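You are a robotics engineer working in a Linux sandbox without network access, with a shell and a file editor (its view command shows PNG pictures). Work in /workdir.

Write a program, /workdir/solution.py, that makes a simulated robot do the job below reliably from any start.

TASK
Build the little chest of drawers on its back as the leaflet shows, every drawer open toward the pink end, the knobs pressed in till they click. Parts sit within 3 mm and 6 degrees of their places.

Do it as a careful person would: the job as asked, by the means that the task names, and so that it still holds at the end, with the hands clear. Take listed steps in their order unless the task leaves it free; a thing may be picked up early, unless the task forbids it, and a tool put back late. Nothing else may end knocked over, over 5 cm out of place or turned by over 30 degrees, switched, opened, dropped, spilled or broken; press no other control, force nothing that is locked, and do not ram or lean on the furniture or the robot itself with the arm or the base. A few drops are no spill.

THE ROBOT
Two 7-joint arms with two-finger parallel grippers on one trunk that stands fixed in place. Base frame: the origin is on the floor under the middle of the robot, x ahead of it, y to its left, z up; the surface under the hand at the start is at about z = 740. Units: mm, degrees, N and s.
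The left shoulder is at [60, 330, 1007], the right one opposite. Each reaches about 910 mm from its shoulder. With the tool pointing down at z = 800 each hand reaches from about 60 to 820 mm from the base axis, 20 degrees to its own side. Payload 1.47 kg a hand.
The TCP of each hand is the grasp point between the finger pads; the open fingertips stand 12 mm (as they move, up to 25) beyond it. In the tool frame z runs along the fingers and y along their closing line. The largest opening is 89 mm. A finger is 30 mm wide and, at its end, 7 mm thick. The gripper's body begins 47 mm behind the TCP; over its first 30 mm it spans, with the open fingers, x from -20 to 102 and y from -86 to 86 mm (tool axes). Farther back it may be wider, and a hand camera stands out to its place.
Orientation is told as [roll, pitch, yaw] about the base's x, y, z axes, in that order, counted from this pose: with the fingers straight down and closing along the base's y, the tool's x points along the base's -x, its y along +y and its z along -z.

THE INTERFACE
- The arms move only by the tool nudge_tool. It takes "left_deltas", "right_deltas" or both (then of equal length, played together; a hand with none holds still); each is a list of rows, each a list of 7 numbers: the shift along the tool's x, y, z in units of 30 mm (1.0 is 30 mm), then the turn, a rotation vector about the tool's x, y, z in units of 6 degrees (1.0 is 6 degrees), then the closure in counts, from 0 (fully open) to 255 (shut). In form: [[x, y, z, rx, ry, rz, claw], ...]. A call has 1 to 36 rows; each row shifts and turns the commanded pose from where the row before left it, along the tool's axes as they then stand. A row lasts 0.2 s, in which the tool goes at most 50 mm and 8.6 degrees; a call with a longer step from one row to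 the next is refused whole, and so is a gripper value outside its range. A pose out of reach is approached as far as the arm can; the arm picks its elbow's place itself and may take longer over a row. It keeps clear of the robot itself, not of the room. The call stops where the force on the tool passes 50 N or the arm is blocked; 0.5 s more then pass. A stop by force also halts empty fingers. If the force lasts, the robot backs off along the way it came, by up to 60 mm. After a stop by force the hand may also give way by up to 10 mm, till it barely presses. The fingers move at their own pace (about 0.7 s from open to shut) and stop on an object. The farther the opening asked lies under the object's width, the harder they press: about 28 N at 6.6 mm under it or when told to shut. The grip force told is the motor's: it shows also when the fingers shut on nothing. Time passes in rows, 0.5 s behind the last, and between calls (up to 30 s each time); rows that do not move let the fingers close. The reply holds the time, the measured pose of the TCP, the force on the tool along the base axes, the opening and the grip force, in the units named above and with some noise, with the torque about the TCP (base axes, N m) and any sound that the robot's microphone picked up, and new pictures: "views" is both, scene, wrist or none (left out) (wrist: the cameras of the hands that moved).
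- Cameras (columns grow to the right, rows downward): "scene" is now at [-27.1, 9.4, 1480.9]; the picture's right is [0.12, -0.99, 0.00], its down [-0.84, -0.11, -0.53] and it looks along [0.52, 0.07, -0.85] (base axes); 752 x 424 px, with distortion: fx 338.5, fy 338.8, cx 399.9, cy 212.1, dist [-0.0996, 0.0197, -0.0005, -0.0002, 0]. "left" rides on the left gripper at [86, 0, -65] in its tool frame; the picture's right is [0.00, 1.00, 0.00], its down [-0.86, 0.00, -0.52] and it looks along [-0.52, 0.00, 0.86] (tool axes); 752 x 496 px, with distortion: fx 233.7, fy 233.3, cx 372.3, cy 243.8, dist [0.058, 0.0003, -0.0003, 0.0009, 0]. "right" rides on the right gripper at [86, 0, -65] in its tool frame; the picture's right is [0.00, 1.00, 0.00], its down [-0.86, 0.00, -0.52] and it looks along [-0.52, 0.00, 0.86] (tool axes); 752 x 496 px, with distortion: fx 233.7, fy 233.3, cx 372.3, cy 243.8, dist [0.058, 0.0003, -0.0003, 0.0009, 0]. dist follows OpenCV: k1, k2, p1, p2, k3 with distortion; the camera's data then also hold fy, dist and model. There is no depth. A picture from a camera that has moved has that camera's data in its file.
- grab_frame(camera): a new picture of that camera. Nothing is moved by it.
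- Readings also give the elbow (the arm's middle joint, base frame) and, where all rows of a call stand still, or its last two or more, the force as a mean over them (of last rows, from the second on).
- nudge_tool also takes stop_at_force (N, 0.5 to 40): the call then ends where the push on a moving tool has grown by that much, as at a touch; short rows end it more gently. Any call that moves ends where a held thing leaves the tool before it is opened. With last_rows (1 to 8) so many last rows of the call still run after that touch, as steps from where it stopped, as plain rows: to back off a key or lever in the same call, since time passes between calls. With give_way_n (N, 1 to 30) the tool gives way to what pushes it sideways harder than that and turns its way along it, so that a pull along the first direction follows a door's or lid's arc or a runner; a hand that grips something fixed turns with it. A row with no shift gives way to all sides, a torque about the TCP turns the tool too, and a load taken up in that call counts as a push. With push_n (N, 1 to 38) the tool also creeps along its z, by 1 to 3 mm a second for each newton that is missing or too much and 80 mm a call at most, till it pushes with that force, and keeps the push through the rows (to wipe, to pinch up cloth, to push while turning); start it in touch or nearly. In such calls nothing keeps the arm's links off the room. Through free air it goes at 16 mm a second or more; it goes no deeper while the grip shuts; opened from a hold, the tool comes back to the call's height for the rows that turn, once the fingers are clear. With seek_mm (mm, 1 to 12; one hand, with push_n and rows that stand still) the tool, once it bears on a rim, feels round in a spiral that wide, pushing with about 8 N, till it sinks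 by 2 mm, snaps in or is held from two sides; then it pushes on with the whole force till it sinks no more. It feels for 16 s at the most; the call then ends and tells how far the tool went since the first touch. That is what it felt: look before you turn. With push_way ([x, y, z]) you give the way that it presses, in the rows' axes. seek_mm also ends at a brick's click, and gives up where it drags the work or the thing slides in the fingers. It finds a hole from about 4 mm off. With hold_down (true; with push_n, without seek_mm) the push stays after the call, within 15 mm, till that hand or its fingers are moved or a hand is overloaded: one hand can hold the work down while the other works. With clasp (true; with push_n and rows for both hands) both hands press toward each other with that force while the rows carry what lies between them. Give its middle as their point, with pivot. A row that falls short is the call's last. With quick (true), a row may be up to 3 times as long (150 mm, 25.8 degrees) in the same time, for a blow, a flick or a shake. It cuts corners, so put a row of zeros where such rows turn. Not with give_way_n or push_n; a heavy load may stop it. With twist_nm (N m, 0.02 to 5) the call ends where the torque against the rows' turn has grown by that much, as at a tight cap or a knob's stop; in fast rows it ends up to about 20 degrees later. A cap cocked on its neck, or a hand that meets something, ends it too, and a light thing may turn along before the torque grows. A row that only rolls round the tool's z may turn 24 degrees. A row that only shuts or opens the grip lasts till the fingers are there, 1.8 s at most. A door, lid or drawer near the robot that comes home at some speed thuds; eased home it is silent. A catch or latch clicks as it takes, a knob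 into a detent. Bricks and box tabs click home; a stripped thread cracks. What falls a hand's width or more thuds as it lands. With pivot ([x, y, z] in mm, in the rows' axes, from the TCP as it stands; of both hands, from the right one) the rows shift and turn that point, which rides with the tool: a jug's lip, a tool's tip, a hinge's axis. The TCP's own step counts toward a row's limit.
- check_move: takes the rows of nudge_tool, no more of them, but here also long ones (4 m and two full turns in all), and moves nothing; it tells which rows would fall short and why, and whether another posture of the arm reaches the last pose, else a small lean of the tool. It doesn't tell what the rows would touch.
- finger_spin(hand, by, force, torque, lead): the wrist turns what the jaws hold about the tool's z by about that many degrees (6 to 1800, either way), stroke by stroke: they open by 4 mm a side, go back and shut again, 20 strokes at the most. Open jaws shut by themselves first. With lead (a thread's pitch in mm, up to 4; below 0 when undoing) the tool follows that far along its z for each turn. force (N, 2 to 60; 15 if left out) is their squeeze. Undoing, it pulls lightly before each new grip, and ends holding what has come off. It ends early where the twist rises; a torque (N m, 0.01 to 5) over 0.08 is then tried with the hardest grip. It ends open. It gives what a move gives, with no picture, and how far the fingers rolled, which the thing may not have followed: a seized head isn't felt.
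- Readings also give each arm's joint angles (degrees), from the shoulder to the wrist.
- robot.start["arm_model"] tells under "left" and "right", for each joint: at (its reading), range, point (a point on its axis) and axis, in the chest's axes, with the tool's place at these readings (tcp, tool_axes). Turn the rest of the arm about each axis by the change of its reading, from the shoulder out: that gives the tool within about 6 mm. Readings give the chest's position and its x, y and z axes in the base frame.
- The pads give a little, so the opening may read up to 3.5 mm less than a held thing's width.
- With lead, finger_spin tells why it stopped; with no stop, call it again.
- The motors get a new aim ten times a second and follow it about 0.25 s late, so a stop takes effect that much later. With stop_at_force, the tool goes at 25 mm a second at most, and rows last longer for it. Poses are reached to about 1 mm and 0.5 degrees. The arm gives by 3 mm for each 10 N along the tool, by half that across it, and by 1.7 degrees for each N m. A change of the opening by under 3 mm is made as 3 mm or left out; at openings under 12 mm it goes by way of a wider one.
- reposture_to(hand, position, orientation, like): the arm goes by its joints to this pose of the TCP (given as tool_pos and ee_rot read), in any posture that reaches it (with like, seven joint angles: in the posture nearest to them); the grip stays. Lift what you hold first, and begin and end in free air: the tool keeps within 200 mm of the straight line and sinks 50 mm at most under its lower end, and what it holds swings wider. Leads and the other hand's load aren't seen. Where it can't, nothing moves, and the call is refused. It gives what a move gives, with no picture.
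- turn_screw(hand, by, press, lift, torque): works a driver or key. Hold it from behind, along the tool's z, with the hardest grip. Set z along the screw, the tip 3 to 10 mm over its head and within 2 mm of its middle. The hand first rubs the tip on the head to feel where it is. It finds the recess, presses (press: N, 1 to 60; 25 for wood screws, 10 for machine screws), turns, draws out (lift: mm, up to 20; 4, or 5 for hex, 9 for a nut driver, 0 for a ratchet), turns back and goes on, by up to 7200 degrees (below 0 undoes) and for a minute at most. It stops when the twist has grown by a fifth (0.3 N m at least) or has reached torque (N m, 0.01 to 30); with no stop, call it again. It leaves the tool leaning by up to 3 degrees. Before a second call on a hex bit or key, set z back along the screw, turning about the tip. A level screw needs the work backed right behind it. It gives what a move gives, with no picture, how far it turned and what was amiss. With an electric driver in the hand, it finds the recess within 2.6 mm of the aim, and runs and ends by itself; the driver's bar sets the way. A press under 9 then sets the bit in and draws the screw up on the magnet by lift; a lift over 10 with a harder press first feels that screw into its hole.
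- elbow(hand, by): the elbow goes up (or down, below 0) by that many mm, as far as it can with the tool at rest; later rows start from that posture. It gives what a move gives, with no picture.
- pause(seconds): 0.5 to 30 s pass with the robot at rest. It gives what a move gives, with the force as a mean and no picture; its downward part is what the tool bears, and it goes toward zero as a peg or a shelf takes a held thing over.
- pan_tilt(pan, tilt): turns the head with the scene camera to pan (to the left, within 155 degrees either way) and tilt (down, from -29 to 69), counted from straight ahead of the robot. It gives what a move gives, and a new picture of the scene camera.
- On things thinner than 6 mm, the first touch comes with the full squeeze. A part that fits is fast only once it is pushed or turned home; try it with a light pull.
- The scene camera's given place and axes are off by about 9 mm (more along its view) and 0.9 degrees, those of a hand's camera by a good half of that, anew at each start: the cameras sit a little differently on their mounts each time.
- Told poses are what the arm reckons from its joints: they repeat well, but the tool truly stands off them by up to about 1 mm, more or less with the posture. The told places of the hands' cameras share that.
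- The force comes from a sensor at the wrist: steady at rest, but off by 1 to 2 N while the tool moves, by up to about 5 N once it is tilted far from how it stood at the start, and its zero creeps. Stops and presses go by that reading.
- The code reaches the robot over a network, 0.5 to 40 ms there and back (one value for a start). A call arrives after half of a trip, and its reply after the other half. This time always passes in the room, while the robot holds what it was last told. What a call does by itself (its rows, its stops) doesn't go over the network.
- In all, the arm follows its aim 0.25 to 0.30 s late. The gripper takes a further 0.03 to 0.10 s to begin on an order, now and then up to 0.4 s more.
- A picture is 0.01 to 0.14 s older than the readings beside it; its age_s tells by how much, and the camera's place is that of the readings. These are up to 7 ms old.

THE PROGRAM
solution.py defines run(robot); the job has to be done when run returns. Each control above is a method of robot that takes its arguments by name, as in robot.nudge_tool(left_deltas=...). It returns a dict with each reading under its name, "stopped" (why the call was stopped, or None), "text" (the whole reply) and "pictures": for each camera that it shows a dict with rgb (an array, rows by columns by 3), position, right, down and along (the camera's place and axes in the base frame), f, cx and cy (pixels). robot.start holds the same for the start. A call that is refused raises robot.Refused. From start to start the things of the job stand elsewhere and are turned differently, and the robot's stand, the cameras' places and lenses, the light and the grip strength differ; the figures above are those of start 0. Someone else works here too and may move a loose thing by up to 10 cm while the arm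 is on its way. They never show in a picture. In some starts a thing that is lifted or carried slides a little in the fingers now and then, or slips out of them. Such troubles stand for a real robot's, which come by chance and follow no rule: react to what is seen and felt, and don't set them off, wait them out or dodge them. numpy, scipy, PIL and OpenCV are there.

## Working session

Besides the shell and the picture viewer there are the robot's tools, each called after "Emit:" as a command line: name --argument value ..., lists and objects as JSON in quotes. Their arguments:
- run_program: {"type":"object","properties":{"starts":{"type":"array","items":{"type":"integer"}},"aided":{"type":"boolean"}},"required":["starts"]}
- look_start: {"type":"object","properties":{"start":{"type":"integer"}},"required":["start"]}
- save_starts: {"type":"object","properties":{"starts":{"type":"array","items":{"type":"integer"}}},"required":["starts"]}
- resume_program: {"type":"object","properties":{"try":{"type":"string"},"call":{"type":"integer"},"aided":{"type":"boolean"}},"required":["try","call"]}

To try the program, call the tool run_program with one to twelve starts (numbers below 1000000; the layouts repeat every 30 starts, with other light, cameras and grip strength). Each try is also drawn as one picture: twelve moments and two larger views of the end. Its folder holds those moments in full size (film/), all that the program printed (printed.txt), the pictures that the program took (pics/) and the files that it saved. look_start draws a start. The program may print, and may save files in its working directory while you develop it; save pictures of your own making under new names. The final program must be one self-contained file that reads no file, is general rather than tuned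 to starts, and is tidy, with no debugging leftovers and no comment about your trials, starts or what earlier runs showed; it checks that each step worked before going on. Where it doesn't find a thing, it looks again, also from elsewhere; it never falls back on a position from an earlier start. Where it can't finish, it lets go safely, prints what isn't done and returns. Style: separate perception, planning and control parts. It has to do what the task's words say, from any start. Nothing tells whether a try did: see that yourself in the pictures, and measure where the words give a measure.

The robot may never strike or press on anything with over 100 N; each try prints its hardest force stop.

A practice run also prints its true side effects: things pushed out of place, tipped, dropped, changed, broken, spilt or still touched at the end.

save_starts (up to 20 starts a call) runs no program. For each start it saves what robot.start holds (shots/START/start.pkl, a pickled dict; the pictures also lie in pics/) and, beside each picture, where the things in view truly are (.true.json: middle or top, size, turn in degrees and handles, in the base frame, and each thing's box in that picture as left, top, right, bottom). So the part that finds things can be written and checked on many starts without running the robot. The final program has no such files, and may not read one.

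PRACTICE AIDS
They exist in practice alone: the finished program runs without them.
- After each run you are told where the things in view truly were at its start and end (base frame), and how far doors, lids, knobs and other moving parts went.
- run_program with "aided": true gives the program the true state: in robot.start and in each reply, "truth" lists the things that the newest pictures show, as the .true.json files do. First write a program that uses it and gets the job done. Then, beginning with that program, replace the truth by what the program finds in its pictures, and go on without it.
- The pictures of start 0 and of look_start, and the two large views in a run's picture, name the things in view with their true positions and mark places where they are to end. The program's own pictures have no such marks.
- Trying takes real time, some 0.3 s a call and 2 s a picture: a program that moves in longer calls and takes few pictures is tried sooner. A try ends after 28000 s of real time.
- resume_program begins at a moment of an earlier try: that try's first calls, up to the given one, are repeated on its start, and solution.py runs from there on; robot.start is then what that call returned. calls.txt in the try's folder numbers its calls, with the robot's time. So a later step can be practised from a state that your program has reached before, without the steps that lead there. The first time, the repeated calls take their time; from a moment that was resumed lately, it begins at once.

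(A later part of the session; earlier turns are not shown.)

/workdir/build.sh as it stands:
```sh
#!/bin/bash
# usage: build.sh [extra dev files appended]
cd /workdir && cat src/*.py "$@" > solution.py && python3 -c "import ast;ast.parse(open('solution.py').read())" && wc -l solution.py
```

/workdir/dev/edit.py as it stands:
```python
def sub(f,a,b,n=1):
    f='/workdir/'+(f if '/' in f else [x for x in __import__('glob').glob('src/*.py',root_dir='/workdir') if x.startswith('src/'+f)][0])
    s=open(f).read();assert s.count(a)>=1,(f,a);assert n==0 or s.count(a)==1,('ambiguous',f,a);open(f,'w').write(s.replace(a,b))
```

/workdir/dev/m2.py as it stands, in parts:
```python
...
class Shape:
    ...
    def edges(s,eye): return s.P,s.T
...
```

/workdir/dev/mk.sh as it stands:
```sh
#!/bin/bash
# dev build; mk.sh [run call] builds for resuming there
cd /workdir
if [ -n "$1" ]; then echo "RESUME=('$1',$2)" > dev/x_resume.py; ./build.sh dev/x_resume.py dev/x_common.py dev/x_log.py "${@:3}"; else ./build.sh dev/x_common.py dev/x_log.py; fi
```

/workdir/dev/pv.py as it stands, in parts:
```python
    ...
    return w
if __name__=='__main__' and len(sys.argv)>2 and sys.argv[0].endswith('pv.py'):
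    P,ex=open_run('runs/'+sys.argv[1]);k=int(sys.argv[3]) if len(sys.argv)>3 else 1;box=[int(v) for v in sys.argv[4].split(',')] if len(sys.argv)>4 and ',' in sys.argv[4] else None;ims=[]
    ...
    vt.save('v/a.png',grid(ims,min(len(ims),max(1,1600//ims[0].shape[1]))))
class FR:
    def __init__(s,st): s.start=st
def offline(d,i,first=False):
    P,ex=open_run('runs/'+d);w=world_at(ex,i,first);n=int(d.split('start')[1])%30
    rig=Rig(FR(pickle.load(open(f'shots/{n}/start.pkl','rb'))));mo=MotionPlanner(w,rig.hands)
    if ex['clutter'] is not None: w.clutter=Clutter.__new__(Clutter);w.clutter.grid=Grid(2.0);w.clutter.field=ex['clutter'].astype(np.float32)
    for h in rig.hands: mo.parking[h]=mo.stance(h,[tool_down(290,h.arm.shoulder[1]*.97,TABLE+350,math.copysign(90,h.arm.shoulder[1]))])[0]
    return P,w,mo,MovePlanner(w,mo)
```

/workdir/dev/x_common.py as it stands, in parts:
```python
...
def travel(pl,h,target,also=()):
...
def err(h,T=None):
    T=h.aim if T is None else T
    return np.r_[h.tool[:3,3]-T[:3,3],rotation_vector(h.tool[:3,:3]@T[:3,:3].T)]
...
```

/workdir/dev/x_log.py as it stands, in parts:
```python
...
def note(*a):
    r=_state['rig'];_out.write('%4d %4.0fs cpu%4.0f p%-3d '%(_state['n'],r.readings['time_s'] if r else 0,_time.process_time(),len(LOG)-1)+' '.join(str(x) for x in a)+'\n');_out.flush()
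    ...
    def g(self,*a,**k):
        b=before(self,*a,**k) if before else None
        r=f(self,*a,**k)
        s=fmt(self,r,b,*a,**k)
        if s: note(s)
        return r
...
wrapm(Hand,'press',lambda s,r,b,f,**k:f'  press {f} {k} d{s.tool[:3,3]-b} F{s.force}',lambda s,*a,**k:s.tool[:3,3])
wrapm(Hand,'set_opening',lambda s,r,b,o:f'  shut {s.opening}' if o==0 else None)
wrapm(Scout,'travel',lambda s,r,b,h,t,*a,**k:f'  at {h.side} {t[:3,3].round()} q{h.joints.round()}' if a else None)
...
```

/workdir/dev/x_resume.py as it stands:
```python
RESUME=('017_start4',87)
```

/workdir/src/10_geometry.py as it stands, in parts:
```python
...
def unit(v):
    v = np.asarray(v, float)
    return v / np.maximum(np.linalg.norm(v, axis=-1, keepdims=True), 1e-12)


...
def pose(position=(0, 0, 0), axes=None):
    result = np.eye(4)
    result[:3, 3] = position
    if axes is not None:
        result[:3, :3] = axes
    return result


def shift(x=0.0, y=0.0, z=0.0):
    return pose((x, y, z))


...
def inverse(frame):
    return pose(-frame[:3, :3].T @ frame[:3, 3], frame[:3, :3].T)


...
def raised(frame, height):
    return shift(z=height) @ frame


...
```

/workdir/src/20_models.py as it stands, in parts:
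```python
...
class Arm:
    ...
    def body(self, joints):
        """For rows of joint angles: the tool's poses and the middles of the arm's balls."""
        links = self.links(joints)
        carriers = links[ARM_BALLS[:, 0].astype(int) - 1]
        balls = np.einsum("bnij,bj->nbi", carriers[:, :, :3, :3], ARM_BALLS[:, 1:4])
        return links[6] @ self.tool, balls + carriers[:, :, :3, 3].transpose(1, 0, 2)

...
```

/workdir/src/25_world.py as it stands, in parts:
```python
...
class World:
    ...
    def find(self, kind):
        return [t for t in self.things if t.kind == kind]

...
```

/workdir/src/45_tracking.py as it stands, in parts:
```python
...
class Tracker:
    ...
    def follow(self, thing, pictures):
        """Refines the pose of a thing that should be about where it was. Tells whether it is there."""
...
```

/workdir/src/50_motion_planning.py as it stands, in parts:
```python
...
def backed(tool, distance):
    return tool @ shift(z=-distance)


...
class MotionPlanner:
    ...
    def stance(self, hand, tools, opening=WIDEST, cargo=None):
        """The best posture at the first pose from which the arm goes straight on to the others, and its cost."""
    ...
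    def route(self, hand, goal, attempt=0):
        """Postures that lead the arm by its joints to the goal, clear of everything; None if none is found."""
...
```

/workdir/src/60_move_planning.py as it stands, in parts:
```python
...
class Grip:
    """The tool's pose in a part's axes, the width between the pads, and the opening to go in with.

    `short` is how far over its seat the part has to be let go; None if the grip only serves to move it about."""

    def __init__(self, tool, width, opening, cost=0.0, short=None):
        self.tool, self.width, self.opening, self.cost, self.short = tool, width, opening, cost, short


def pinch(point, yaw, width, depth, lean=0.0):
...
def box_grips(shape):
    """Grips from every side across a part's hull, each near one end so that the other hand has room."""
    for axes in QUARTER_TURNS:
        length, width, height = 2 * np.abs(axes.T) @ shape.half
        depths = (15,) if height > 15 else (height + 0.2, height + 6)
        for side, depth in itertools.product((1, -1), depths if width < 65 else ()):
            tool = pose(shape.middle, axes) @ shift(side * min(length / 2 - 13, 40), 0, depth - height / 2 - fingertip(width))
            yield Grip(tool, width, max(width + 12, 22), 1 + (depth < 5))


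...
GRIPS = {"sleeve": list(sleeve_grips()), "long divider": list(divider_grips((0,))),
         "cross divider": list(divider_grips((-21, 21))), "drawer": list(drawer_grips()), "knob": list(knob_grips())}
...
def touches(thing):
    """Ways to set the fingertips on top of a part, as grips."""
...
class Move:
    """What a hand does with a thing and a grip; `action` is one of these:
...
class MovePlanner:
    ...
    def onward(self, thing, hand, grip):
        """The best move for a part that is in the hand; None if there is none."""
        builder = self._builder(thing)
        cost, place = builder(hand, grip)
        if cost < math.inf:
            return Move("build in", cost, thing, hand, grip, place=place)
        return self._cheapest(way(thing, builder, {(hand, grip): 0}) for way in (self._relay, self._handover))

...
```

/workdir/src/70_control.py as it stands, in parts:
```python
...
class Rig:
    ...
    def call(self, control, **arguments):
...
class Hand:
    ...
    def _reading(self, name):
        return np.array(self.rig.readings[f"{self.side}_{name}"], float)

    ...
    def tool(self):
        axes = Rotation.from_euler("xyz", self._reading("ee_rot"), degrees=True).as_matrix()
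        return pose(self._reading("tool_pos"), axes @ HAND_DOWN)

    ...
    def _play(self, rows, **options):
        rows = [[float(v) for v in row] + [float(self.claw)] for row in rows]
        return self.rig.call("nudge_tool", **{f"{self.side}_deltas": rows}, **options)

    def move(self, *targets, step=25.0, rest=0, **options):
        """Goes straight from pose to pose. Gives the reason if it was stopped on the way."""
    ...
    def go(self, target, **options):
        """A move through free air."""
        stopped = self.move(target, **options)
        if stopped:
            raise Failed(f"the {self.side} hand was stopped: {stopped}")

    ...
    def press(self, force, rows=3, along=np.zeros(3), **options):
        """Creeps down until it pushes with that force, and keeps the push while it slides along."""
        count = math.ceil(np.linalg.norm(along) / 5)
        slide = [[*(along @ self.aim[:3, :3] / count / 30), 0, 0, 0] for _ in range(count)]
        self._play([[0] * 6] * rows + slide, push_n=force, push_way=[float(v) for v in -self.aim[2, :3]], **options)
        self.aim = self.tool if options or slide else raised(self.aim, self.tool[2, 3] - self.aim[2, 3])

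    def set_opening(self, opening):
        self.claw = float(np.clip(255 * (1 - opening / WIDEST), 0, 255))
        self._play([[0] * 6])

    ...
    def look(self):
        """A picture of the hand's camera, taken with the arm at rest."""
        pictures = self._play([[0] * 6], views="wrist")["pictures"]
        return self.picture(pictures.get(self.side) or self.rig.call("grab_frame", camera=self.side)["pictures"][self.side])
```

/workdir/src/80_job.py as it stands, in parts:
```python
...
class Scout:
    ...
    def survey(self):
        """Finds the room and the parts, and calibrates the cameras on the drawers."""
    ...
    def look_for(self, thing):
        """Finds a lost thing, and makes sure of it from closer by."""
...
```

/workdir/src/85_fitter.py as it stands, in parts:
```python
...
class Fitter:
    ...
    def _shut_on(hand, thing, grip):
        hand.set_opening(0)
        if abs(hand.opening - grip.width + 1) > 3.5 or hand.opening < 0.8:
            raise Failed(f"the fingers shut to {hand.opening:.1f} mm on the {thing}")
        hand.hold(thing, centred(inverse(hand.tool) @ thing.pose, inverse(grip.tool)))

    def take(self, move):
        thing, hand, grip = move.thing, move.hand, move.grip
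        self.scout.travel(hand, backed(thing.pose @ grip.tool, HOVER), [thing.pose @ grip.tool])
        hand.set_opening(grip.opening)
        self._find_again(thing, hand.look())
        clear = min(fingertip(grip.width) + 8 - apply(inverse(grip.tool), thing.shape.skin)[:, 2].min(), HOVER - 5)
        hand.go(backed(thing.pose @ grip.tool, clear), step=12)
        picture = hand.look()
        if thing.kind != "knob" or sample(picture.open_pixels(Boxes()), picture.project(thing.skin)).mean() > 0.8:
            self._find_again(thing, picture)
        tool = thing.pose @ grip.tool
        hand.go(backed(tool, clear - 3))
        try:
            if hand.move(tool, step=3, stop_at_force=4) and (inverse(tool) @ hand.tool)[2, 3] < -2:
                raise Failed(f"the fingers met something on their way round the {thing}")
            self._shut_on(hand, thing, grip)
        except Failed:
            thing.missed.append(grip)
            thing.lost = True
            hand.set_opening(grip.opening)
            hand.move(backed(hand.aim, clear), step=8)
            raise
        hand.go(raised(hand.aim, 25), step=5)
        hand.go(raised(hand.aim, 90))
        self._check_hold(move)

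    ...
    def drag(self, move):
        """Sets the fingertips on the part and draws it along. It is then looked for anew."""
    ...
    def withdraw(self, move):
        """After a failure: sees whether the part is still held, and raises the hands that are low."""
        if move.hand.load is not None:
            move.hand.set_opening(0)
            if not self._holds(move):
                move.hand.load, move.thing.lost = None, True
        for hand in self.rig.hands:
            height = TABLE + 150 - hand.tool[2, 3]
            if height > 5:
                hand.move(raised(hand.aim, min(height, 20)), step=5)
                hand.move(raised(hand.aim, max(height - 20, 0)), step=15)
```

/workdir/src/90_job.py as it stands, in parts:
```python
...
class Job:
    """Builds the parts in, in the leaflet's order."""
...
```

View /workdir/runs/018_start4/film.png

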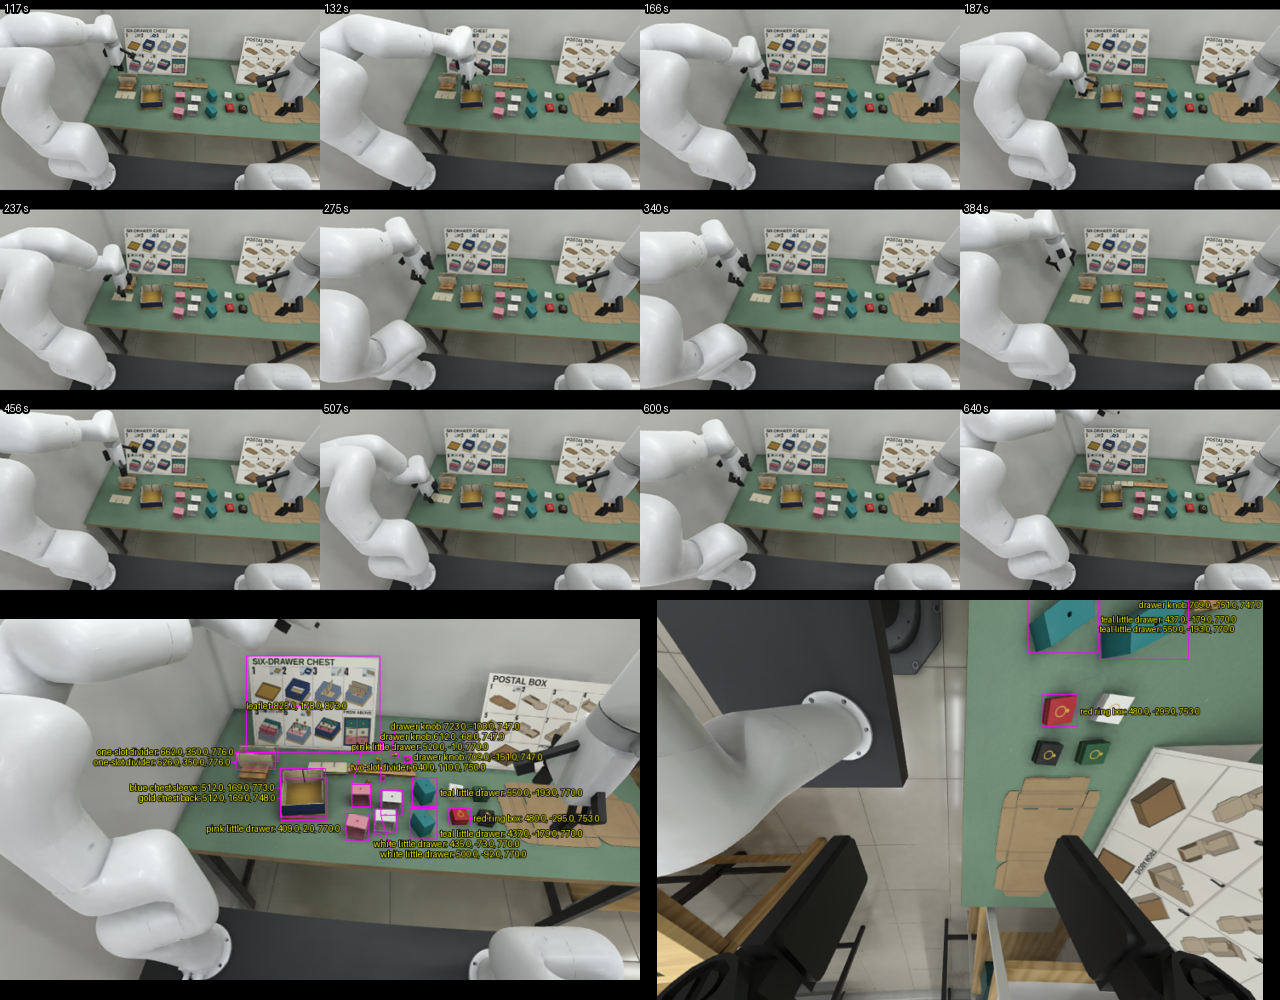

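```bash
cd /workdir && cut -c1-200 runs/018_start4/dev.txt | tail -n +71 | grep -v "follow cross"; ls runs/018_start4/pics | tail -12; ls dev; python3 dev/pv.py 018_start4 34,$(grep -E "held" runs/018_start4/dev.txt | head -1 | sed 's/.* p\([0-9]*\) .*/\1/') 2 150,100,600,496 noov
```

```text
 249  544s cpu 124 p39  anyhow long divider True [502.79 369.39 741.5 ] up[-0.  1.  0.] terr [-0.21  0.39  0.5 ] -0.0 P[38, 39, 35, 36] near[502. 369. 741.] [0.93, 0.93, 0.94, 0.91, 0.78, 0.93, 0.93]
 249  544s cpu 125 p39  STATE 249
 249  544s cpu 125 p39  PLAN hand over long divider [502.79 369.39 741.5 ] left g18 c9.0 spot [502.    21.21 868.79] HANDOVER g0
 251  560s cpu 125 p39    at left [499. 330. 820.] q[ -1.   8.   1. 134.  -0.  38. -96.]
 253  561s cpu 125 p40  follow long divider True m0.85 d0.2/0.0 terr [-0.22  0.22  0.5 ] -0.0 
 255  564s cpu 125 p41  follow long divider True m0.89 d0.4/0.0 terr [0.11 0.37 0.5 ] -0.0 
 257  566s cpu 125 p41    guard 4 free err[-0.2  -0.19 -0.36  0.11  0.09 -0.06] F[-0.4  0.4 -0.1]
 258  567s cpu 125 p41    shut 0.0
 258  567s cpu 125 p41  FAILED the fingers shut to 0.0 mm on the long divider
 262  573s cpu 125 p41  STATE 262
 271  588s cpu 134 p44  anyhow long divider True [502.24 370.6  741.5 ] up[-0.  1.  0.] terr [-0.76 -0.4   0.5 ] -0.2 P[42, 43, 44] near[503. 369. 741.] [0.93, 0.9, 0.33, 0.31, 0.41, 0.93, 0.93, 0.93]
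 278  611s cpu 144 p46  anyhow long divider True [502.35 370.59 741.5 ] up[-0.  1. -0.] terr [-0.65 -0.41  0.5 ] -0.1 P[45, 46, 42, 43] near[502. 371. 742.] [0.92, 0.91, 0.92, 0.89, 0.61, 0.92, 0.92, 
 278  611s cpu 145 p46  STATE 278
 278  611s cpu 145 p46  PLAN hand over long divider [502.35 370.59 741.5 ] left g36 c9.0 spot [502.    21.21 868.79] HANDOVER g0
 279  622s cpu 145 p46    at left [497. 331. 820.] q[ -5.   8.   5. 135.  -1.  38.  84.]
 281  624s cpu 145 p47  follow long divider True m0.86 d0.3/0.0 terr [-0.52 -0.18  0.5 ] -0.1 
 283  626s cpu 145 p48  follow long divider True m0.90 d0.1/0.0 terr [-0.6  -0.19  0.5 ] -0.1 
 285  628s cpu 145 p48    guard 4 free err[-0.38 -0.02  0.04  0.01  0.1   0.07] F[-0.5  0.4  0.1]
 286  630s cpu 145 p48    shut 60.0
 290  636s cpu 145 p48  FAILED reposture_to was refused: it found no way there; nothing moved
 290  636s cpu 145 p48  REFUSED reposture_to was refused: it found no way there; nothing moved
 291  636s cpu 145 p48  FAILED reposture_to was refused: it found no way there; nothing moved
 291  636s cpu 145 p48  REFUSED reposture_to was refused: it found no way there; nothing moved
 293  637s cpu 145 p48  FAILED reposture_to was refused: it found no way there; nothing moved
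 293  637s cpu 145 p48  REFUSED reposture_to was refused: it found no way there; nothing moved
 293  637s cpu 145 p48  FAILED the left arm has no free way
 294  638s cpu 145 p48    shut 60.0
 296  639s cpu 146 p48  FAILED reposture_to was refused: it found no way there; nothing moved
 296  639s cpu 146 p48  REFUSED reposture_to was refused: it found no way there; nothing moved
 297  640s cpu 146 p48  HEARD ['thud, thud']
 297  640s cpu 146 p48  STOP reposture_to stopped (left hand): the held thing left the tool; the commanded pose is now the measured one
 297  640s cpu 146 p48  FAILED the left arm was stopped on its way: stopped (left hand): the held thing left the tool; the commanded pose is now the measured one
 297  640s cpu 146 p48  END ['pink drawer', 'pink drawer', 'teal drawer', 'teal drawer', 'white drawer', 'white drawer', 'long divider', 'cross divider', 'cross divider', 'knob', 'knob', 'knob', 'knob
312_left.json
312_left.png
315_left.json
315_left.png
320_left.json
320_left.png
323_left.json
323_left.png
326_left.json
326_left.png
328_left.json
328_left.png
a1.py
a2.py
a3.py
base.py
c1.py
edit.py
g1.py
m1.py
m2.py
m3.py
m4.py
m5.py
mk.sh
p1.py
p2.py
p3.py
p4.py
p5.py
p6.py
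p7.py
p8.py
pv.py
sum.sh
t1.py
vt.py
x1.py
x2.py
x_common.py
x_log.py
x_resume.py
xkin.py
xlib.py
```

View /workdir/v/a.png

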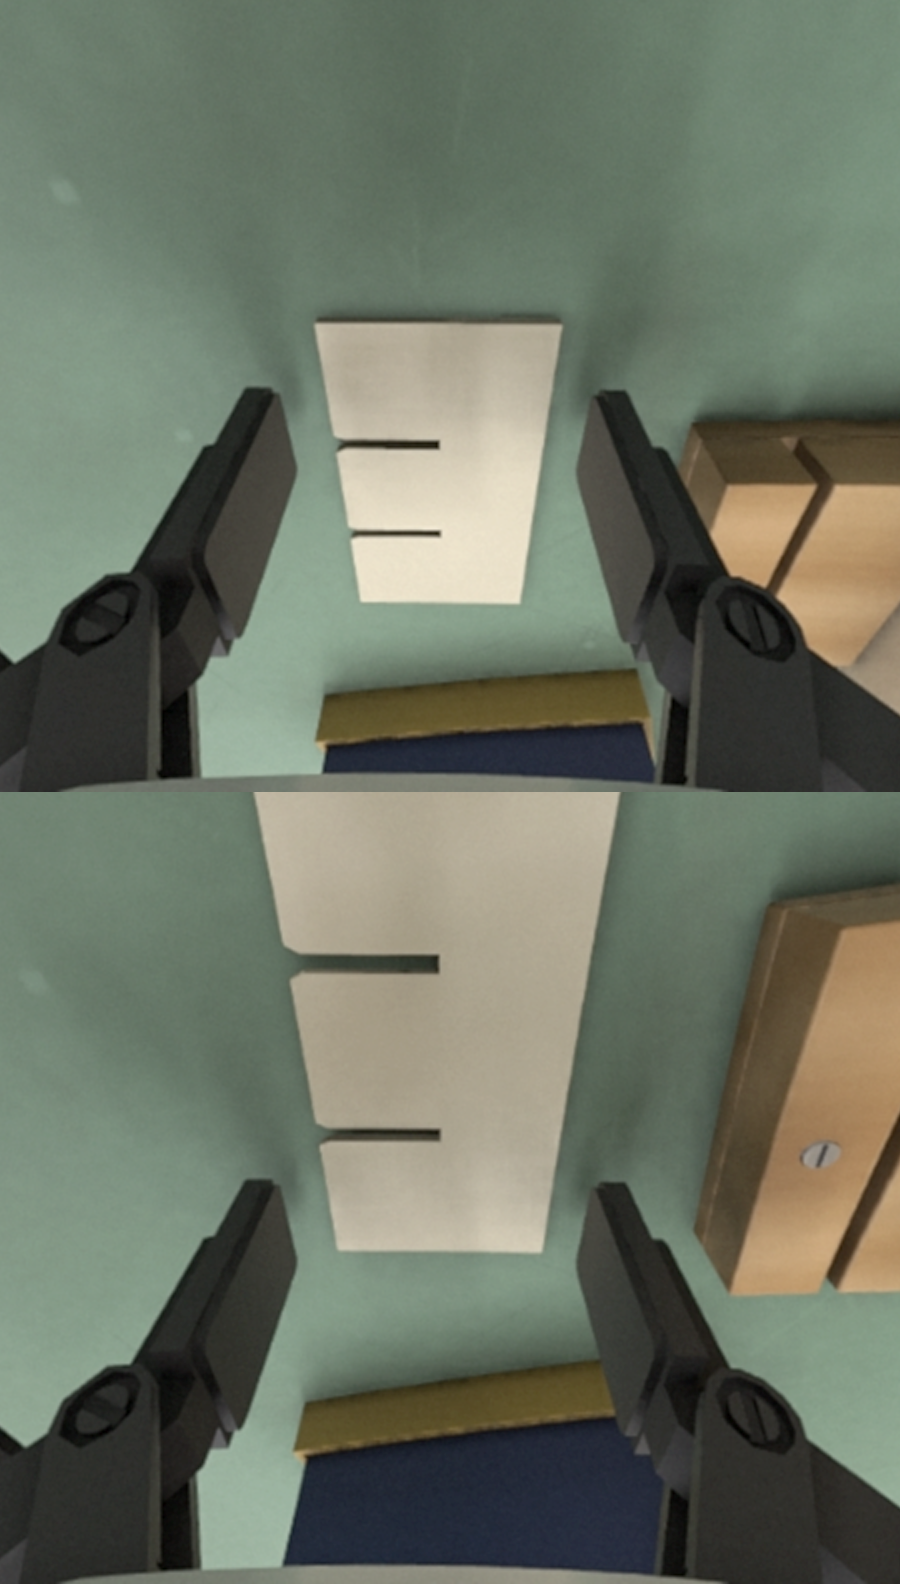

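```bash
cd /workdir && cat > dev/xe.py <<'EOF'

def _build(self):
    self.scout.survey();t=self.world.find('long divider')[0];h=self.rig.hands[0];g=GRIPS['long divider'][20]
    self.scout.travel(h,backed(t.pose@g.tool,60),[t.pose@g.tool])
    for op,force,shut in [(66,0,55),(66,5,55),(66,5,0),(66,12,55),(66,12,0),(72,3,55),(66,5,55),(66,5,55),(66,5,0),(66,12,55)]:
        h.set_opening(op);h.go(backed(t.pose@g.tool,35),step=10)
        if not self.scout.tracker.follow(t,[h.look()]): break
        T=t.pose@g.tool;h.go(backed(T,6),step=10,rest=1)
        if force:
            h.move(backed(T,-6),step=1,stop_at_force=2);h.press(force,rows=6)
        else: h.go(T,step=2,rest=1)
        z=h.tool[2,3]-T[2,3];F=h.force[2];h.set_opening(shut);h.move(h.aim,rest=3)
        note('EXP',op,force,shut,'z %.1f F %.1f -> z %.1f F %s open %.1f grip %s'%(z,F,h.tool[2,3]-T[2,3],h.force,h.opening,h._reading('finger_force')))
        if h.opening>54:
            h.move(raised(T,15),step=4);h.look();note('   lifted',h.opening);h.move(raised(T,1),step=3)
        else: h.move(raised(T,15),step=4)
        h.set_opening(72)
    return False
Job.build=_build
EOF
dev/mk.sh 018_start4 192 dev/xe.py
```

```text
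2762 solution.py
```

Emit:
resume_program --try "018_start4" --call 192

```text
start 4: the program ran to its end; ended at 473 s after 39 calls; force stops 0; side effects: none; picture: runs/019_start4/film.png
truly, at the start (base frame, mm): gold chest back middle [512.0, 169.0, 748.0], turned 99.0 degrees; blue chest sleeve middle [428.0, 375.0, 770.0], turned -110.0 degrees; two-slot divider middle [589.0, 350.0, 776.0], turned -90.0 degrees; one-slot divider middle [626.0, 350.0, 776.0], turned -90.0 degrees; one-slot divider middle [662.0, 350.0, 776.0], turned -90.0 degrees; pink little drawer middle [409.0, 2.0, 770.0], turned -100.0 degrees; pink little drawer middle [520.0, -1.0, 770.0], turned -86.0 degrees; white little drawer middle [435.0, -73.0, 770.0], turned -90.0 degrees; white little drawer middle [500.0, -92.0, 770.0], turned -92.0 degrees; teal little drawer middle [437.0, -179.0, 770.0], turned 31.0 degrees; teal little drawer middle [550.0, -193.0, 770.0], turned 26.0 degrees; drawer knob middle [612.0, -68.0, 747.0], turned 156.0 degrees; drawer knob middle [645.0, 91.0, 747.0], turned -95.0 degrees; drawer knob middle [709.0, -151.0, 747.0], turned 41.0 degrees; drawer knob middle [723.0, -108.0, 747.0], turned 106.0 degrees; drawer knob middle [695.0, -57.0, 747.0], turned -107.0 degrees
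truly, at the end (base frame, mm): gold chest back middle [512.0, 169.0, 748.0], turned 99.0 degrees; blue chest sleeve middle [512.0, 169.0, 773.0], turned -81.0 degrees; two-slot divider middle [516.0, 369.0, 741.0], turned -95.0 degrees; one-slot divider middle [626.0, 350.0, 776.0], turned -90.0 degrees; one-slot divider middle [662.0, 350.0, 776.0], turned -90.0 degrees; pink little drawer middle [409.0, 2.0, 770.0], turned -100.0 degrees; pink little drawer middle [520.0, -1.0, 770.0], turned -86.0 degrees; white little drawer middle [435.0, -73.0, 770.0], turned -90.0 degrees; white little drawer middle [500.0, -92.0, 770.0], turned -92.0 degrees; teal little drawer middle [437.0, -179.0, 770.0], turned 31.0 degrees; teal little drawer middle [550.0, -193.0, 770.0], turned 26.0 degrees; drawer knob middle [612.0, -68.0, 747.0], turned 156.0 degrees; drawer knob middle [645.0, 91.0, 747.0], turned -95.0 degrees; drawer knob middle [709.0, -151.0, 747.0], turned 41.0 degrees; drawer knob middle [723.0, -108.0, 747.0], turned 106.0 degrees; red ring box middle [480.0, -295.0, 753.0], turned -84.0 degrees
Not built in: pink drawer, pink drawer, teal drawer, teal drawer, white drawer, white drawer, long divider, cross divider, cross divider, knob, knob, knob, knob, knob, knob
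```

```bash
cd /workdir && grep -E "EXP|lifted|FAIL|guard|STOP|Error" runs/019_start4/dev.txt | cut -c1-160
```

```text
 201  434s cpu   3 p0   STOP nudge_tool stopped in row 2 (left hand): the held thing left the tool; the commanded pose is now the measured one
 201  434s cpu   3 p0   EXP 66 0 55 z 0.1 F 0.2 -> z 0.9 F [-0.4  0.2  2.3] open 60.0 grip 12.8
 203  436s cpu   3 p1      lifted 60.0
 210  445s cpu   3 p2     guard 2 stop err[0.17 0.06 5.34 0.   0.   0.15] F[-0.2  0.2 -0.2]
 213  450s cpu   3 p2   STOP nudge_tool stopped in row 1 (left hand): the held thing left the tool; the commanded pose is now the measured one
 213  450s cpu   3 p2   EXP 66 5 55 z -0.8 F 6.0 -> z 3.4 F [-0.9  0.1  3.8] open 58.4 grip 1.0
 215  452s cpu   3 p3      lifted 55.2
 222  461s cpu   3 p4     guard 2 stop err[-1.14  0.28  5.74 -0.21 -0.29 -0.16] F[-0.9  0.2  0.4]
 225  466s cpu   3 p4   EXP 66 5 0 z -0.7 F 5.6 -> z 6.4 F [-6.1  0.5 19.5] open 0.0 grip 21.8
 226  467s cpu   3 p4   STOP nudge_tool stopped in row 4 (left hand): the held thing left the tool; the commanded pose is now the measured one
```

```bash
cd /workdir && cat > dev/xe.py <<'EOF'

def _build(self):
    self.scout.survey();t=self.world.find('long divider')[0];h=self.rig.hands[0];g=GRIPS['long divider'][20]
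    g0=next(touches(t));self.fitter.drag(Move('drag',0,t,h,g0,spot=shift(-65,0,0)@t.pose));self.scout.look_for(t)
    g=min((g for g in GRIPS['long divider'] if g.width==60 and g.cost>1.5 and (t.pose@g.tool)[2,2]<-.9),key=lambda g:self.scout.motion.stance(h,[t.pose@g.tool])[1])
    self.scout.travel(h,backed(t.pose@g.tool,60),[t.pose@g.tool])
    for rep in range(3):
      for op,dz,shut in [(66,1.2,55),(66,0.5,55),(66,0,55),(66,-0.6,55),(66,1.2,57.5),(66,0.5,57.5),(66,0,57.5),(66,-0.6,57.5),(66,-1.5,57.5)]:
        h.set_opening(op);h.go(backed(t.pose@g.tool,45),step=10)
        if not self.scout.tracker.follow(t,[h.look()]):
            t.lost=True;self.scout.look_for(t);self.scout.travel(h,backed(t.pose@g.tool,60),[t.pose@g.tool]);continue
        T=t.pose@g.tool;h.go(backed(T,6),step=10,rest=1)
        h.move(raised(T,dz),step=2,rest=1)
        z=h.tool[2,3]-T[2,3];F=h.force[2];tilt=err(h,T)[3:];h.set_opening(shut);h.move(h.aim,rest=3)
        s='EXP %s %s %s z %.1f F %.1f -> z %.1f F %.1f open %.1f grip %s tilt %s'%(op,dz,shut,z,F,h.tool[2,3]-T[2,3],h.force[2],h.opening,h._reading('finger_force'),tilt)
        h.aim=raised(h.aim,0)
        if h.opening>58.5:
            h.move(raised(T,15),step=4,rest=2);s+=' lifted %.1f g%s'%(h.opening,h._reading('finger_force'));h.move(raised(T,1),step=3)
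        else: h.move(raised(T,15),step=4)
        note(s);h.set_opening(72)
    return False
Job.build=_build
EOF
dev/mk.sh 018_start4 192 dev/xe.py
```

```text
2765 solution.py
```

Emit:
resume_program --try "018_start4" --call 192

```text
start 4: the program ran to its end; ended at 784 s after 272 calls; force stops 0; side effects: none; picture: runs/020_start4/film.png
truly, at the start (base frame, mm): gold chest back middle [512.0, 169.0, 748.0], turned 99.0 degrees; blue chest sleeve middle [428.0, 375.0, 770.0], turned -110.0 degrees; two-slot divider middle [589.0, 350.0, 776.0], turned -90.0 degrees; one-slot divider middle [626.0, 350.0, 776.0], turned -90.0 degrees; one-slot divider middle [662.0, 350.0, 776.0], turned -90.0 degrees; pink little drawer middle [409.0, 2.0, 770.0], turned -100.0 degrees; pink little drawer middle [520.0, -1.0, 770.0], turned -86.0 degrees; white little drawer middle [435.0, -73.0, 770.0], turned -90.0 degrees; white little drawer middle [500.0, -92.0, 770.0], turned -92.0 degrees; teal little drawer middle [437.0, -179.0, 770.0], turned 31.0 degrees; teal little drawer middle [550.0, -193.0, 770.0], turned 26.0 degrees; drawer knob middle [612.0, -68.0, 747.0], turned 156.0 degrees; drawer knob middle [645.0, 91.0, 747.0], turned -95.0 degrees; drawer knob middle [709.0, -151.0, 747.0], turned 41.0 degrees; drawer knob middle [723.0, -108.0, 747.0], turned 106.0 degrees; drawer knob middle [695.0, -57.0, 747.0], turned -107.0 degrees
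truly, at the end (base frame, mm): gold chest back middle [512.0, 169.0, 748.0], turned 99.0 degrees; blue chest sleeve middle [512.0, 169.0, 773.0], turned -81.0 degrees; two-slot divider middle [464.0, 371.0, 741.0], turned -89.0 degrees; one-slot divider middle [626.0, 350.0, 776.0], turned -90.0 degrees; one-slot divider middle [662.0, 350.0, 776.0], turned -90.0 degrees; pink little drawer middle [409.0, 2.0, 770.0], turned -100.0 degrees; pink little drawer middle [520.0, -1.0, 770.0], turned -86.0 degrees; white little drawer middle [435.0, -73.0, 770.0], turned -90.0 degrees; white little drawer middle [500.0, -92.0, 770.0], turned -92.0 degrees; teal little drawer middle [437.0, -179.0, 770.0], turned 31.0 degrees; teal little drawer middle [550.0, -193.0, 770.0], turned 26.0 degrees; drawer knob middle [612.0, -68.0, 747.0], turned 156.0 degrees; drawer knob middle [645.0, 91.0, 747.0], turned -95.0 degrees; drawer knob middle [709.0, -151.0, 747.0], turned 41.0 degrees; drawer knob middle [723.0, -108.0, 747.0], turned 106.0 degrees; red ring box middle [480.0, -295.0, 753.0], turned -84.0 degrees
Not built in: pink drawer, pink drawer, teal drawer, teal drawer, white drawer, white drawer, long divider, cross divider, cross divider, knob, knob, knob, knob, knob, knob
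```

```bash
cd /workdir && grep -E "EXP|lifted|FAIL|STOP|Error" runs/020_start4/dev.txt | cut -c23-150
```

```text
  STOP nudge_tool stopped in row 1 (left hand): the held thing left the tool; the commanded pose is now the measured one
  EXP 66 1.2 55 z 1.3 F -0.1 -> z 4.5 F -0.1 open 56.0 grip 0.0 tilt [-0.11 -0.09  0.06]
  EXP 66 0.5 55 z 3.3 F 0.0 -> z 4.2 F 2.5 open 55.6 grip 0.6 tilt [-0.05 -0.7   0.33]
  EXP 66 0 55 z 2.7 F -0.3 -> z 3.7 F 2.6 open 55.6 grip 1.1 tilt [-0.03 -0.6  -0.15]
  STOP nudge_tool stopped in row 1 (left hand): the held thing left the tool; the commanded pose is now the measured one
  EXP 66 -0.6 55 z 1.5 F -0.1 -> z 4.1 F 1.7 open 55.6 grip 0.1 tilt [-0.02 -0.6   0.18]
  EXP 66 1.2 57.5 z 4.9 F 0.1 -> z 4.9 F 0.1 open 57.2 grip 0.0 tilt [-0.   -0.3  -0.13]
  EXP 66 0.5 57.5 z 3.9 F 0.4 -> z 4.1 F 1.0 open 57.2 grip 0.2 tilt [-0.   -0.3  -0.11]
  EXP 66 0 57.5 z 3.2 F 0.0 -> z 3.8 F 2.0 open 57.2 grip 0.3 tilt [-0.01 -0.4  -0.08]
  EXP 66 -0.6 57.5 z 2.2 F 0.1 -> z 2.7 F 2.3 open 57.6 grip 0.6 tilt [-0.   -0.3  -0.05]
  EXP 66 -1.5 57.5 z 1.7 F 0.3 -> z 2.5 F 2.6 open 57.6 grip 1.0 tilt [-0.   -0.3   0.22]
  EXP 66 1.2 55 z 3.8 F 0.1 -> z 4.2 F 1.5 open 55.2 grip 0.5 tilt [ 0.   -0.2   0.12]
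  STOP nudge_tool stopped in row 1 (left hand): the held thing left the tool; the commanded pose is now the measured one
  EXP 66 0.5 55 z 3.0 F 0.5 -> z 4.5 F 1.0 open 55.2 grip 0.1 tilt [ 0.   -0.2   0.26]
  EXP 66 0 55 z 4.0 F 0.2 -> z 4.4 F 1.5 open 55.2 grip 0.3 tilt [0.   0.   0.41]
  EXP 66 -0.6 55 z 3.3 F 0.4 -> z 4.3 F 3.1 open 55.2 grip 0.8 tilt [0.   0.   0.42]
  EXP 66 1.2 57.5 z 5.0 F 0.2 -> z 5.1 F 0.2 open 56.8 grip 0.0 tilt [0.   0.   0.43]
  EXP 66 0.5 57.5 z 3.8 F 0.4 -> z 3.9 F 0.6 open 58.0 grip 0.1 tilt [ 0.   -0.1   0.44]
  EXP 66 0 57.5 z 3.3 F 0.3 -> z 3.6 F 1.3 open 58.0 grip 0.8 tilt [ 0.   -0.1   0.43]
  EXP 66 -0.6 57.5 z 1.8 F 0.2 -> z 2.3 F 2.0 open 58.0 grip 0.3 tilt [ 0.   -0.1   0.46]
  STOP nudge_tool stopped in row 1 (left hand): the held thing left the tool; the commanded pose is now the measured one
  EXP 66 -1.5 57.5 z 0.3 F 0.4 -> z 3.2 F 1.3 open 57.2 grip 0.0 tilt [ 0.   -0.1   0.48]
  EXP 66 1.2 55 z 5.3 F 0.1 -> z 5.4 F 0.0 open 55.2 grip 0.0 tilt [-0.01  0.3   0.47]
  EXP 66 0.5 55 z 4.5 F 0.0 -> z 4.5 F 0.1 open 55.2 grip 0.0 tilt [-0.01  0.3   0.47]
  EXP 66 0 55 z 3.8 F 0.2 -> z 4.3 F 1.4 open 55.2 grip 0.0 tilt [-0.01  0.3   0.5 ]
  EXP 66 -0.6 55 z 2.9 F 0.3 -> z 3.9 F 2.9 open 55.2 grip 0.5 tilt [-0.01  0.3   0.56]
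  EXP 66 1.2 57.5 z 5.0 F 0.2 -> z 5.0 F 0.2 open 57.2 grip 0.0 tilt [-0.01  0.3   0.27]
  EXP 66 0.5 57.5 z 3.4 F 0.5 -> z 3.8 F 1.5 open 57.2 grip 0.1 tilt [-0.01  0.3   0.28]
  EXP 66 0 57.5 z 3.0 F 0.5 -> z 3.5 F 2.9 open 57.2 grip 0.8 tilt [-0.01  0.3   0.33]
  EXP 66 -0.6 57.5 z 2.0 F 0.4 -> z 3.1 F 2.9 open 57.6 grip 0.6 tilt [-0.01  0.3   0.37]
  EXP 66 -1.5 57.5 z 0.8 F 1.7 -> z 2.0 F 3.7 open 58.0 grip 1.8 tilt [-0.01  0.4   0.64]
```

```bash
cd /workdir && cat > /tmp/e2.py <<'EOF'
exec(open('/workdir/dev/edit.py').read())
sub('70','''        return self.rig.call("nudge_tool", **{f"{self.side}_deltas": rows}, **options)
''','''        reply = self.rig.call("nudge_tool", **{f"{self.side}_deltas": rows}, **options)
        if reply["stopped"]:
            self.aim = self.tool
        return reply
''')
sub('dev/xe.py','[(66,1.2,55),(66,0.5,55),(66,0,55),(66,-0.6,55),(66,1.2,57.5),(66,0.5,57.5),(66,0,57.5),(66,-0.6,57.5),(66,-1.5,57.5)]','[(66,0.5,55),(66,0,55),(66,-0.6,55),(66,-2,55),(66,-4,55),(66,0.5,58),(66,0,58),(66,-0.6,58),(66,-2,58),(66,-4,58)]')
EOF
python3 /tmp/e2.py; dev/mk.sh 018_start4 192 dev/xe.py
```

```text
2768 solution.py
```

Emit:
resume_program --try "018_start4" --call 192

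```text
start 4: the program ran to its end; ended at 905 s after 324 calls; force stops 2, the hardest at 50 N; side effects: none; picture: runs/021_start4/film.png
truly, at the start (base frame, mm): gold chest back middle [512.0, 169.0, 748.0], turned 99.0 degrees; blue chest sleeve middle [428.0, 375.0, 770.0], turned -110.0 degrees; two-slot divider middle [589.0, 350.0, 776.0], turned -90.0 degrees; one-slot divider middle [626.0, 350.0, 776.0], turned -90.0 degrees; one-slot divider middle [662.0, 350.0, 776.0], turned -90.0 degrees; pink little drawer middle [409.0, 2.0, 770.0], turned -100.0 degrees; pink little drawer middle [520.0, -1.0, 770.0], turned -86.0 degrees; white little drawer middle [435.0, -73.0, 770.0], turned -90.0 degrees; white little drawer middle [500.0, -92.0, 770.0], turned -92.0 degrees; teal little drawer middle [437.0, -179.0, 770.0], turned 31.0 degrees; teal little drawer middle [550.0, -193.0, 770.0], turned 26.0 degrees; drawer knob middle [612.0, -68.0, 747.0], turned 156.0 degrees; drawer knob middle [645.0, 91.0, 747.0], turned -95.0 degrees; drawer knob middle [709.0, -151.0, 747.0], turned 41.0 degrees; drawer knob middle [723.0, -108.0, 747.0], turned 106.0 degrees; drawer knob middle [695.0, -57.0, 747.0], turned -107.0 degrees
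truly, at the end (base frame, mm): gold chest back middle [512.0, 169.0, 748.0], turned 99.0 degrees; blue chest sleeve middle [512.0, 169.0, 773.0], turned -81.0 degrees; two-slot divider middle [436.0, 375.0, 741.0], turned -95.0 degrees; one-slot divider middle [626.0, 350.0, 776.0], turned -90.0 degrees; one-slot divider middle [662.0, 350.0, 776.0], turned -90.0 degrees; pink little drawer middle [409.0, 2.0, 770.0], turned -100.0 degrees; pink little drawer middle [520.0, -1.0, 770.0], turned -86.0 degrees; white little drawer middle [435.0, -73.0, 770.0], turned -90.0 degrees; white little drawer middle [500.0, -92.0, 770.0], turned -92.0 degrees; teal little drawer middle [437.0, -179.0, 770.0], turned 31.0 degrees; teal little drawer middle [550.0, -193.0, 770.0], turned 26.0 degrees; drawer knob middle [612.0, -68.0, 747.0], turned 156.0 degrees; drawer knob middle [645.0, 91.0, 747.0], turned -95.0 degrees; drawer knob middle [709.0, -151.0, 747.0], turned 41.0 degrees; drawer knob middle [723.0, -108.0, 747.0], turned 106.0 degrees; red ring box middle [480.0, -295.0, 753.0], turned -84.0 degrees
Not built in: pink drawer, pink drawer, teal drawer, teal drawer, white drawer, white drawer, long divider, cross divider, cross divider, knob, knob, knob, knob, knob, knob
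```

```bash
cd /workdir && grep -E "EXP|lifted|FAIL|Error" runs/021_start4/dev.txt | cut -c23-150 | sed 's/tilt \[.*\]//' | sort -k4,4 -k3,3n
```

```text
  EXP 66 -4 55 z -0.8 F 6.9 -> z 1.0 F 12.3 open 60.0 grip 18.4  lifted 60.0 g17.6
  EXP 66 -4 55 z -1.2 F 11.7 -> z 0.8 F 17.1 open 60.0 grip 16.5  lifted 60.0 g15.2
  EXP 66 -4 55 z 0.1 F 5.2 -> z 0.8 F 14.6 open 60.0 grip 18.6  lifted 60.0 g17.5
  EXP 66 -2 55 z -0.4 F 8.0 -> z 0.8 F 14.4 open 60.0 grip 16.4  lifted 60.0 g15.5
  EXP 66 -2 55 z -0.7 F 4.9 -> z 1.2 F 10.2 open 60.0 grip 15.7  lifted 54.4 g0.2
  EXP 66 -2 55 z -0.9 F 6.1 -> z 0.8 F 9.9 open 60.0 grip 17.5  lifted 60.0 g16.7
  EXP 66 -0.6 55 z -0.5 F 1.8 -> z 0.7 F 5.9 open 60.0 grip 16.2  lifted 60.0 g15.2
  EXP 66 -0.6 55 z -0.9 F 2.0 -> z 0.8 F 5.6 open 60.0 grip 16.3  lifted 60.0 g15.7
  EXP 66 -0.6 55 z -0.9 F 5.7 -> z 0.8 F 9.2 open 60.0 grip 15.8  lifted 60.0 g15.5
  EXP 66 0 55 z -0.1 F 0.4 -> z 4.8 F 0.1 open 55.2 grip 0.1 
  EXP 66 0 55 z -0.7 F 1.5 -> z 0.9 F 5.5 open 60.0 grip 17.5  lifted 60.0 g17.2
  EXP 66 0 55 z -0.8 F 2.7 -> z 0.8 F 7.1 open 60.0 grip 16.2  lifted 60.0 g15.9
  EXP 66 0.5 55 z -0.4 F 0.2 -> z 4.4 F 3.2 open 55.2 grip 0.1 
  EXP 66 0.5 55 z -0.8 F 7.2 -> z 2.5 F 16.5 open 58.0 grip 16.6 
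  EXP 66 0.5 55 z 0.0 F -0.2 -> z 4.1 F 5.1 open 54.8 grip 1.5 
  EXP 66 -4 58 z -0.5 F 14.7 -> z 0.8 F 22.0 open 60.0 grip 17.7  lifted 60.0 g17.3
  EXP 66 -4 58 z -1.0 F 7.8 -> z 1.0 F 11.2 open 60.0 grip 17.2  lifted 60.0 g16.9
  EXP 66 -4 58 z -1.1 F 10.4 -> z 1.0 F 18.0 open 60.0 grip 18.0  lifted 60.0 g17.3
  EXP 66 -2 58 z -0.7 F 4.3 -> z 0.8 F 8.7 open 60.0 grip 15.6  lifted 60.0 g15.8
  EXP 66 -2 58 z -0.8 F 7.6 -> z 0.9 F 12.5 open 60.0 grip 15.8  lifted 60.0 g15.2
  EXP 66 -2 58 z -1.3 F 9.1 -> z 0.7 F 15.9 open 60.0 grip 16.3  lifted 60.0 g16.2
  EXP 66 -0.6 58 z -0.1 F 3.8 -> z 0.8 F 12.9 open 60.0 grip 18.0  lifted 60.0 g17.2
  EXP 66 -0.6 58 z -0.6 F 2.7 -> z 2.6 F 1.9 open 58.8 grip 0.1  lifted 58.8 g0.1
  EXP 66 -0.6 58 z -0.8 F 4.8 -> z 0.8 F 8.1 open 60.0 grip 17.7  lifted 60.0 g18.1
  EXP 66 0 58 z -0.6 F 0.2 -> z 1.0 F 2.9 open 60.0 grip 17.4  lifted 60.0 g17.8
  EXP 66 0 58 z -0.8 F 3.4 -> z 0.8 F 8.4 open 60.0 grip 16.9  lifted 60.0 g16.5
  EXP 66 0 58 z -1.0 F 6.8 -> z 0.8 F 9.9 open 60.0 grip 17.9  lifted 60.0 g17.0
  EXP 66 0.5 58 z -0.8 F 4.8 -> z 1.0 F 9.9 open 60.0 grip 18.0  lifted 60.0 g17.5
  EXP 66 0.5 58 z -1.0 F 1.6 -> z 1.3 F 6.9 open 59.2 grip 2.0  lifted 58.0 g0.2
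  EXP 66 0.5 58 z 0.4 F 0.1 -> z 2.6 F 1.6 open 58.4 grip 0.6 
```

```bash
cd /workdir
cat > /tmp/e2.py <<'EOF'
exec(open('/workdir/dev/edit.py').read())
sub('60','''    `short` is how far over its seat the part has to be let go; None if the grip only serves to move it about."""

    def __init__(self, tool, width, opening, cost=0.0, short=None):
        self.tool, self.width, self.opening, self.cost, self.short = tool, width, opening, cost, short
''','''    `short` is how far over its seat the part has to be let go; None if the grip only serves to move it about.
    If it `bears`, the fingertips press on what the part lies on, or they would ride over its thin edges."""

    def __init__(self, tool, width, opening, cost=0.0, short=None, bears=False):
        self.tool, self.width, self.opening, self.cost, self.short, self.bears = tool, width, opening, cost, short, bears
''')
sub('60','''            yield Grip(tool, width, max(width + 12, 22), 1 + (depth < 5))
''','''            yield Grip(tool, width, width + 6, 3, bears=True) if depth < 5 else Grip(tool, width, max(width + 12, 22), 1)
''')
sub('60','(height + 0.2, height + 6)','(height, height + 6)')
sub('85','''        hand.set_opening(0)
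        if abs(hand.opening - grip.width + 1)''','''        hand.set_opening(grip.width - 7)
        if abs(hand.opening - grip.width + 1)''')
sub('85','''            self._shut_on(hand, thing, grip)
        except''','''            if grip.bears:
                hand.go(backed(tool, -4), step=2)
            self._shut_on(hand, thing, grip)
        except''')
sub('85','''            move.hand.set_opening(0)
            if not''','''            move.hand.set_opening(move.grip.width - 7)
            if not''')
sub('dev/x_log.py',"f'  shut {s.opening}' if o==0 else None","f'  shut {s.opening} g{s._reading(\"finger_force\")}' if o<b-3 and (o==0 or s._reading('finger_force')>3) else None,lambda s,o:s.opening")
EOF
python3 /tmp/e2.py
cat > /tmp/t1.py <<'EOF'
exec(open('/workdir/dev/pv.py').read().split("if __name__")[0]+"class FR:"+open('/workdir/dev/pv.py').read().split("class FR:")[1])
P,w,mo,pl=offline('018_start4',46)
t=w.find('long divider')[0];h,o=mo.hands;g=GRIPS['long divider'][36]
o.rig.readings['right_joint angles']=mo.parking[o]
q=mo.stance(h,[raised(t.pose@g.tool,90)])[0];h.rig.readings['left_joint angles']=q;h.rig.readings['left_opening']=60
h.load=t;h.grip=inverse(g.tool)
m=pl.onward(t,h,g);print(m.action,m.cost,m.spot)
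T=m.spot@g.tool;print(T);print(m.spot@m.second.tool)
q2,c=mo.stance(h,[T,backed(T,60)],60,h.cargo);print(q,q2,c,mo.stance(o,[backed(m.spot@m.second.tool,60),m.spot@m.second.tool]))
for a in range(3):
    r=mo.route(h,q2,a);s=[q]+r
    for x,y in zip(s,s[1:]):
        p=h.arm.body(np.linspace(x,y,20))[0][:,:3,3];d=unit(p[-1]-p[0]);e=p-p[0];print(a,y,p[-1],np.linalg.norm(e-np.outer(e@d,d),axis=1).max(),p[:,2].min()-min(p[0,2],p[-1,2]))
print(h.arm.limits)
EOF
python3 /tmp/t1.py
```

```text
hand over 7.043223654216773 [[  1.     0.    -0.   502.  ]
 [ -0.     0.71  -0.71  21.21]
 [  0.     0.71   0.71 868.79]
 [  0.     0.     0.     1.  ]]
[[ -1.     0.    -0.   542.  ]
 [  0.     0.71  -0.71  13.4 ]
 [  0.    -0.71  -0.71 903.41]
 [  0.     0.     0.     1.  ]]
[[ -1.     0.     0.   501.99]
 [  0.     0.71   0.71 -26.43]
 [  0.     0.71  -0.71 916.43]
 [  0.     0.     0.     1.  ]]
[ -2.7    3.77   2.6  133.41  -0.25  42.82  83.  ] [   9.32   43.59    5.62   79.16 -130.49  -57.1   -15.  ] 0.026829847741328586 (array([   4.11,   29.25,    4.61,   93.76, -129.9 ,  -61.11,  -19.  ]), np.float64(0.016145843103400996))
0 [  3.31  23.68   4.11 106.28 -65.37  -7.14  34.  ] [729.83 148.95 979.58] 74.05266717478838 0.0
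0 [   9.32   43.59    5.62   79.16 -130.49  -57.1   -15.  ] [542.01  13.39 903.42] 71.16066144418802 0.0
1 [-16.31  19.57  29.35 107.72 -46.77   2.46  12.  ] [ 729.83  148.95 1039.57] 51.77041912247687 0.0
1 [   9.32   43.59    5.62   79.16 -130.49  -57.1   -15.  ] [542.01  13.39 903.42] 95.83983170179015 0.0
2 [  4.8   -2.2   -4.86 129.22  -0.23  52.97  83.  ] [497.52 330.77 910.46] 1.3441495733016335 0.0
2 [  7.83  18.96  -0.18 101.38 -66.72  -4.94  38.  ] [ 747.42  147.67 1072.85] 88.5314998887002 0.0
2 [  10.86   40.11    4.51   73.55 -133.21  -62.85   -7.  ] [542.01  13.39 963.42] 81.62407306622801 0.0
2 [   9.32   43.59    5.62   79.16 -130.49  -57.1   -15.  ] [542.01  13.39 903.42] 1.0111989393588332 0.0
[[-175.  175.]
 [-116.  118.]
 [-175.  175.]
 [  -3.  181.]
 [-175.  175.]
 [ -95.  178.]
 [-175.  175.]]
```

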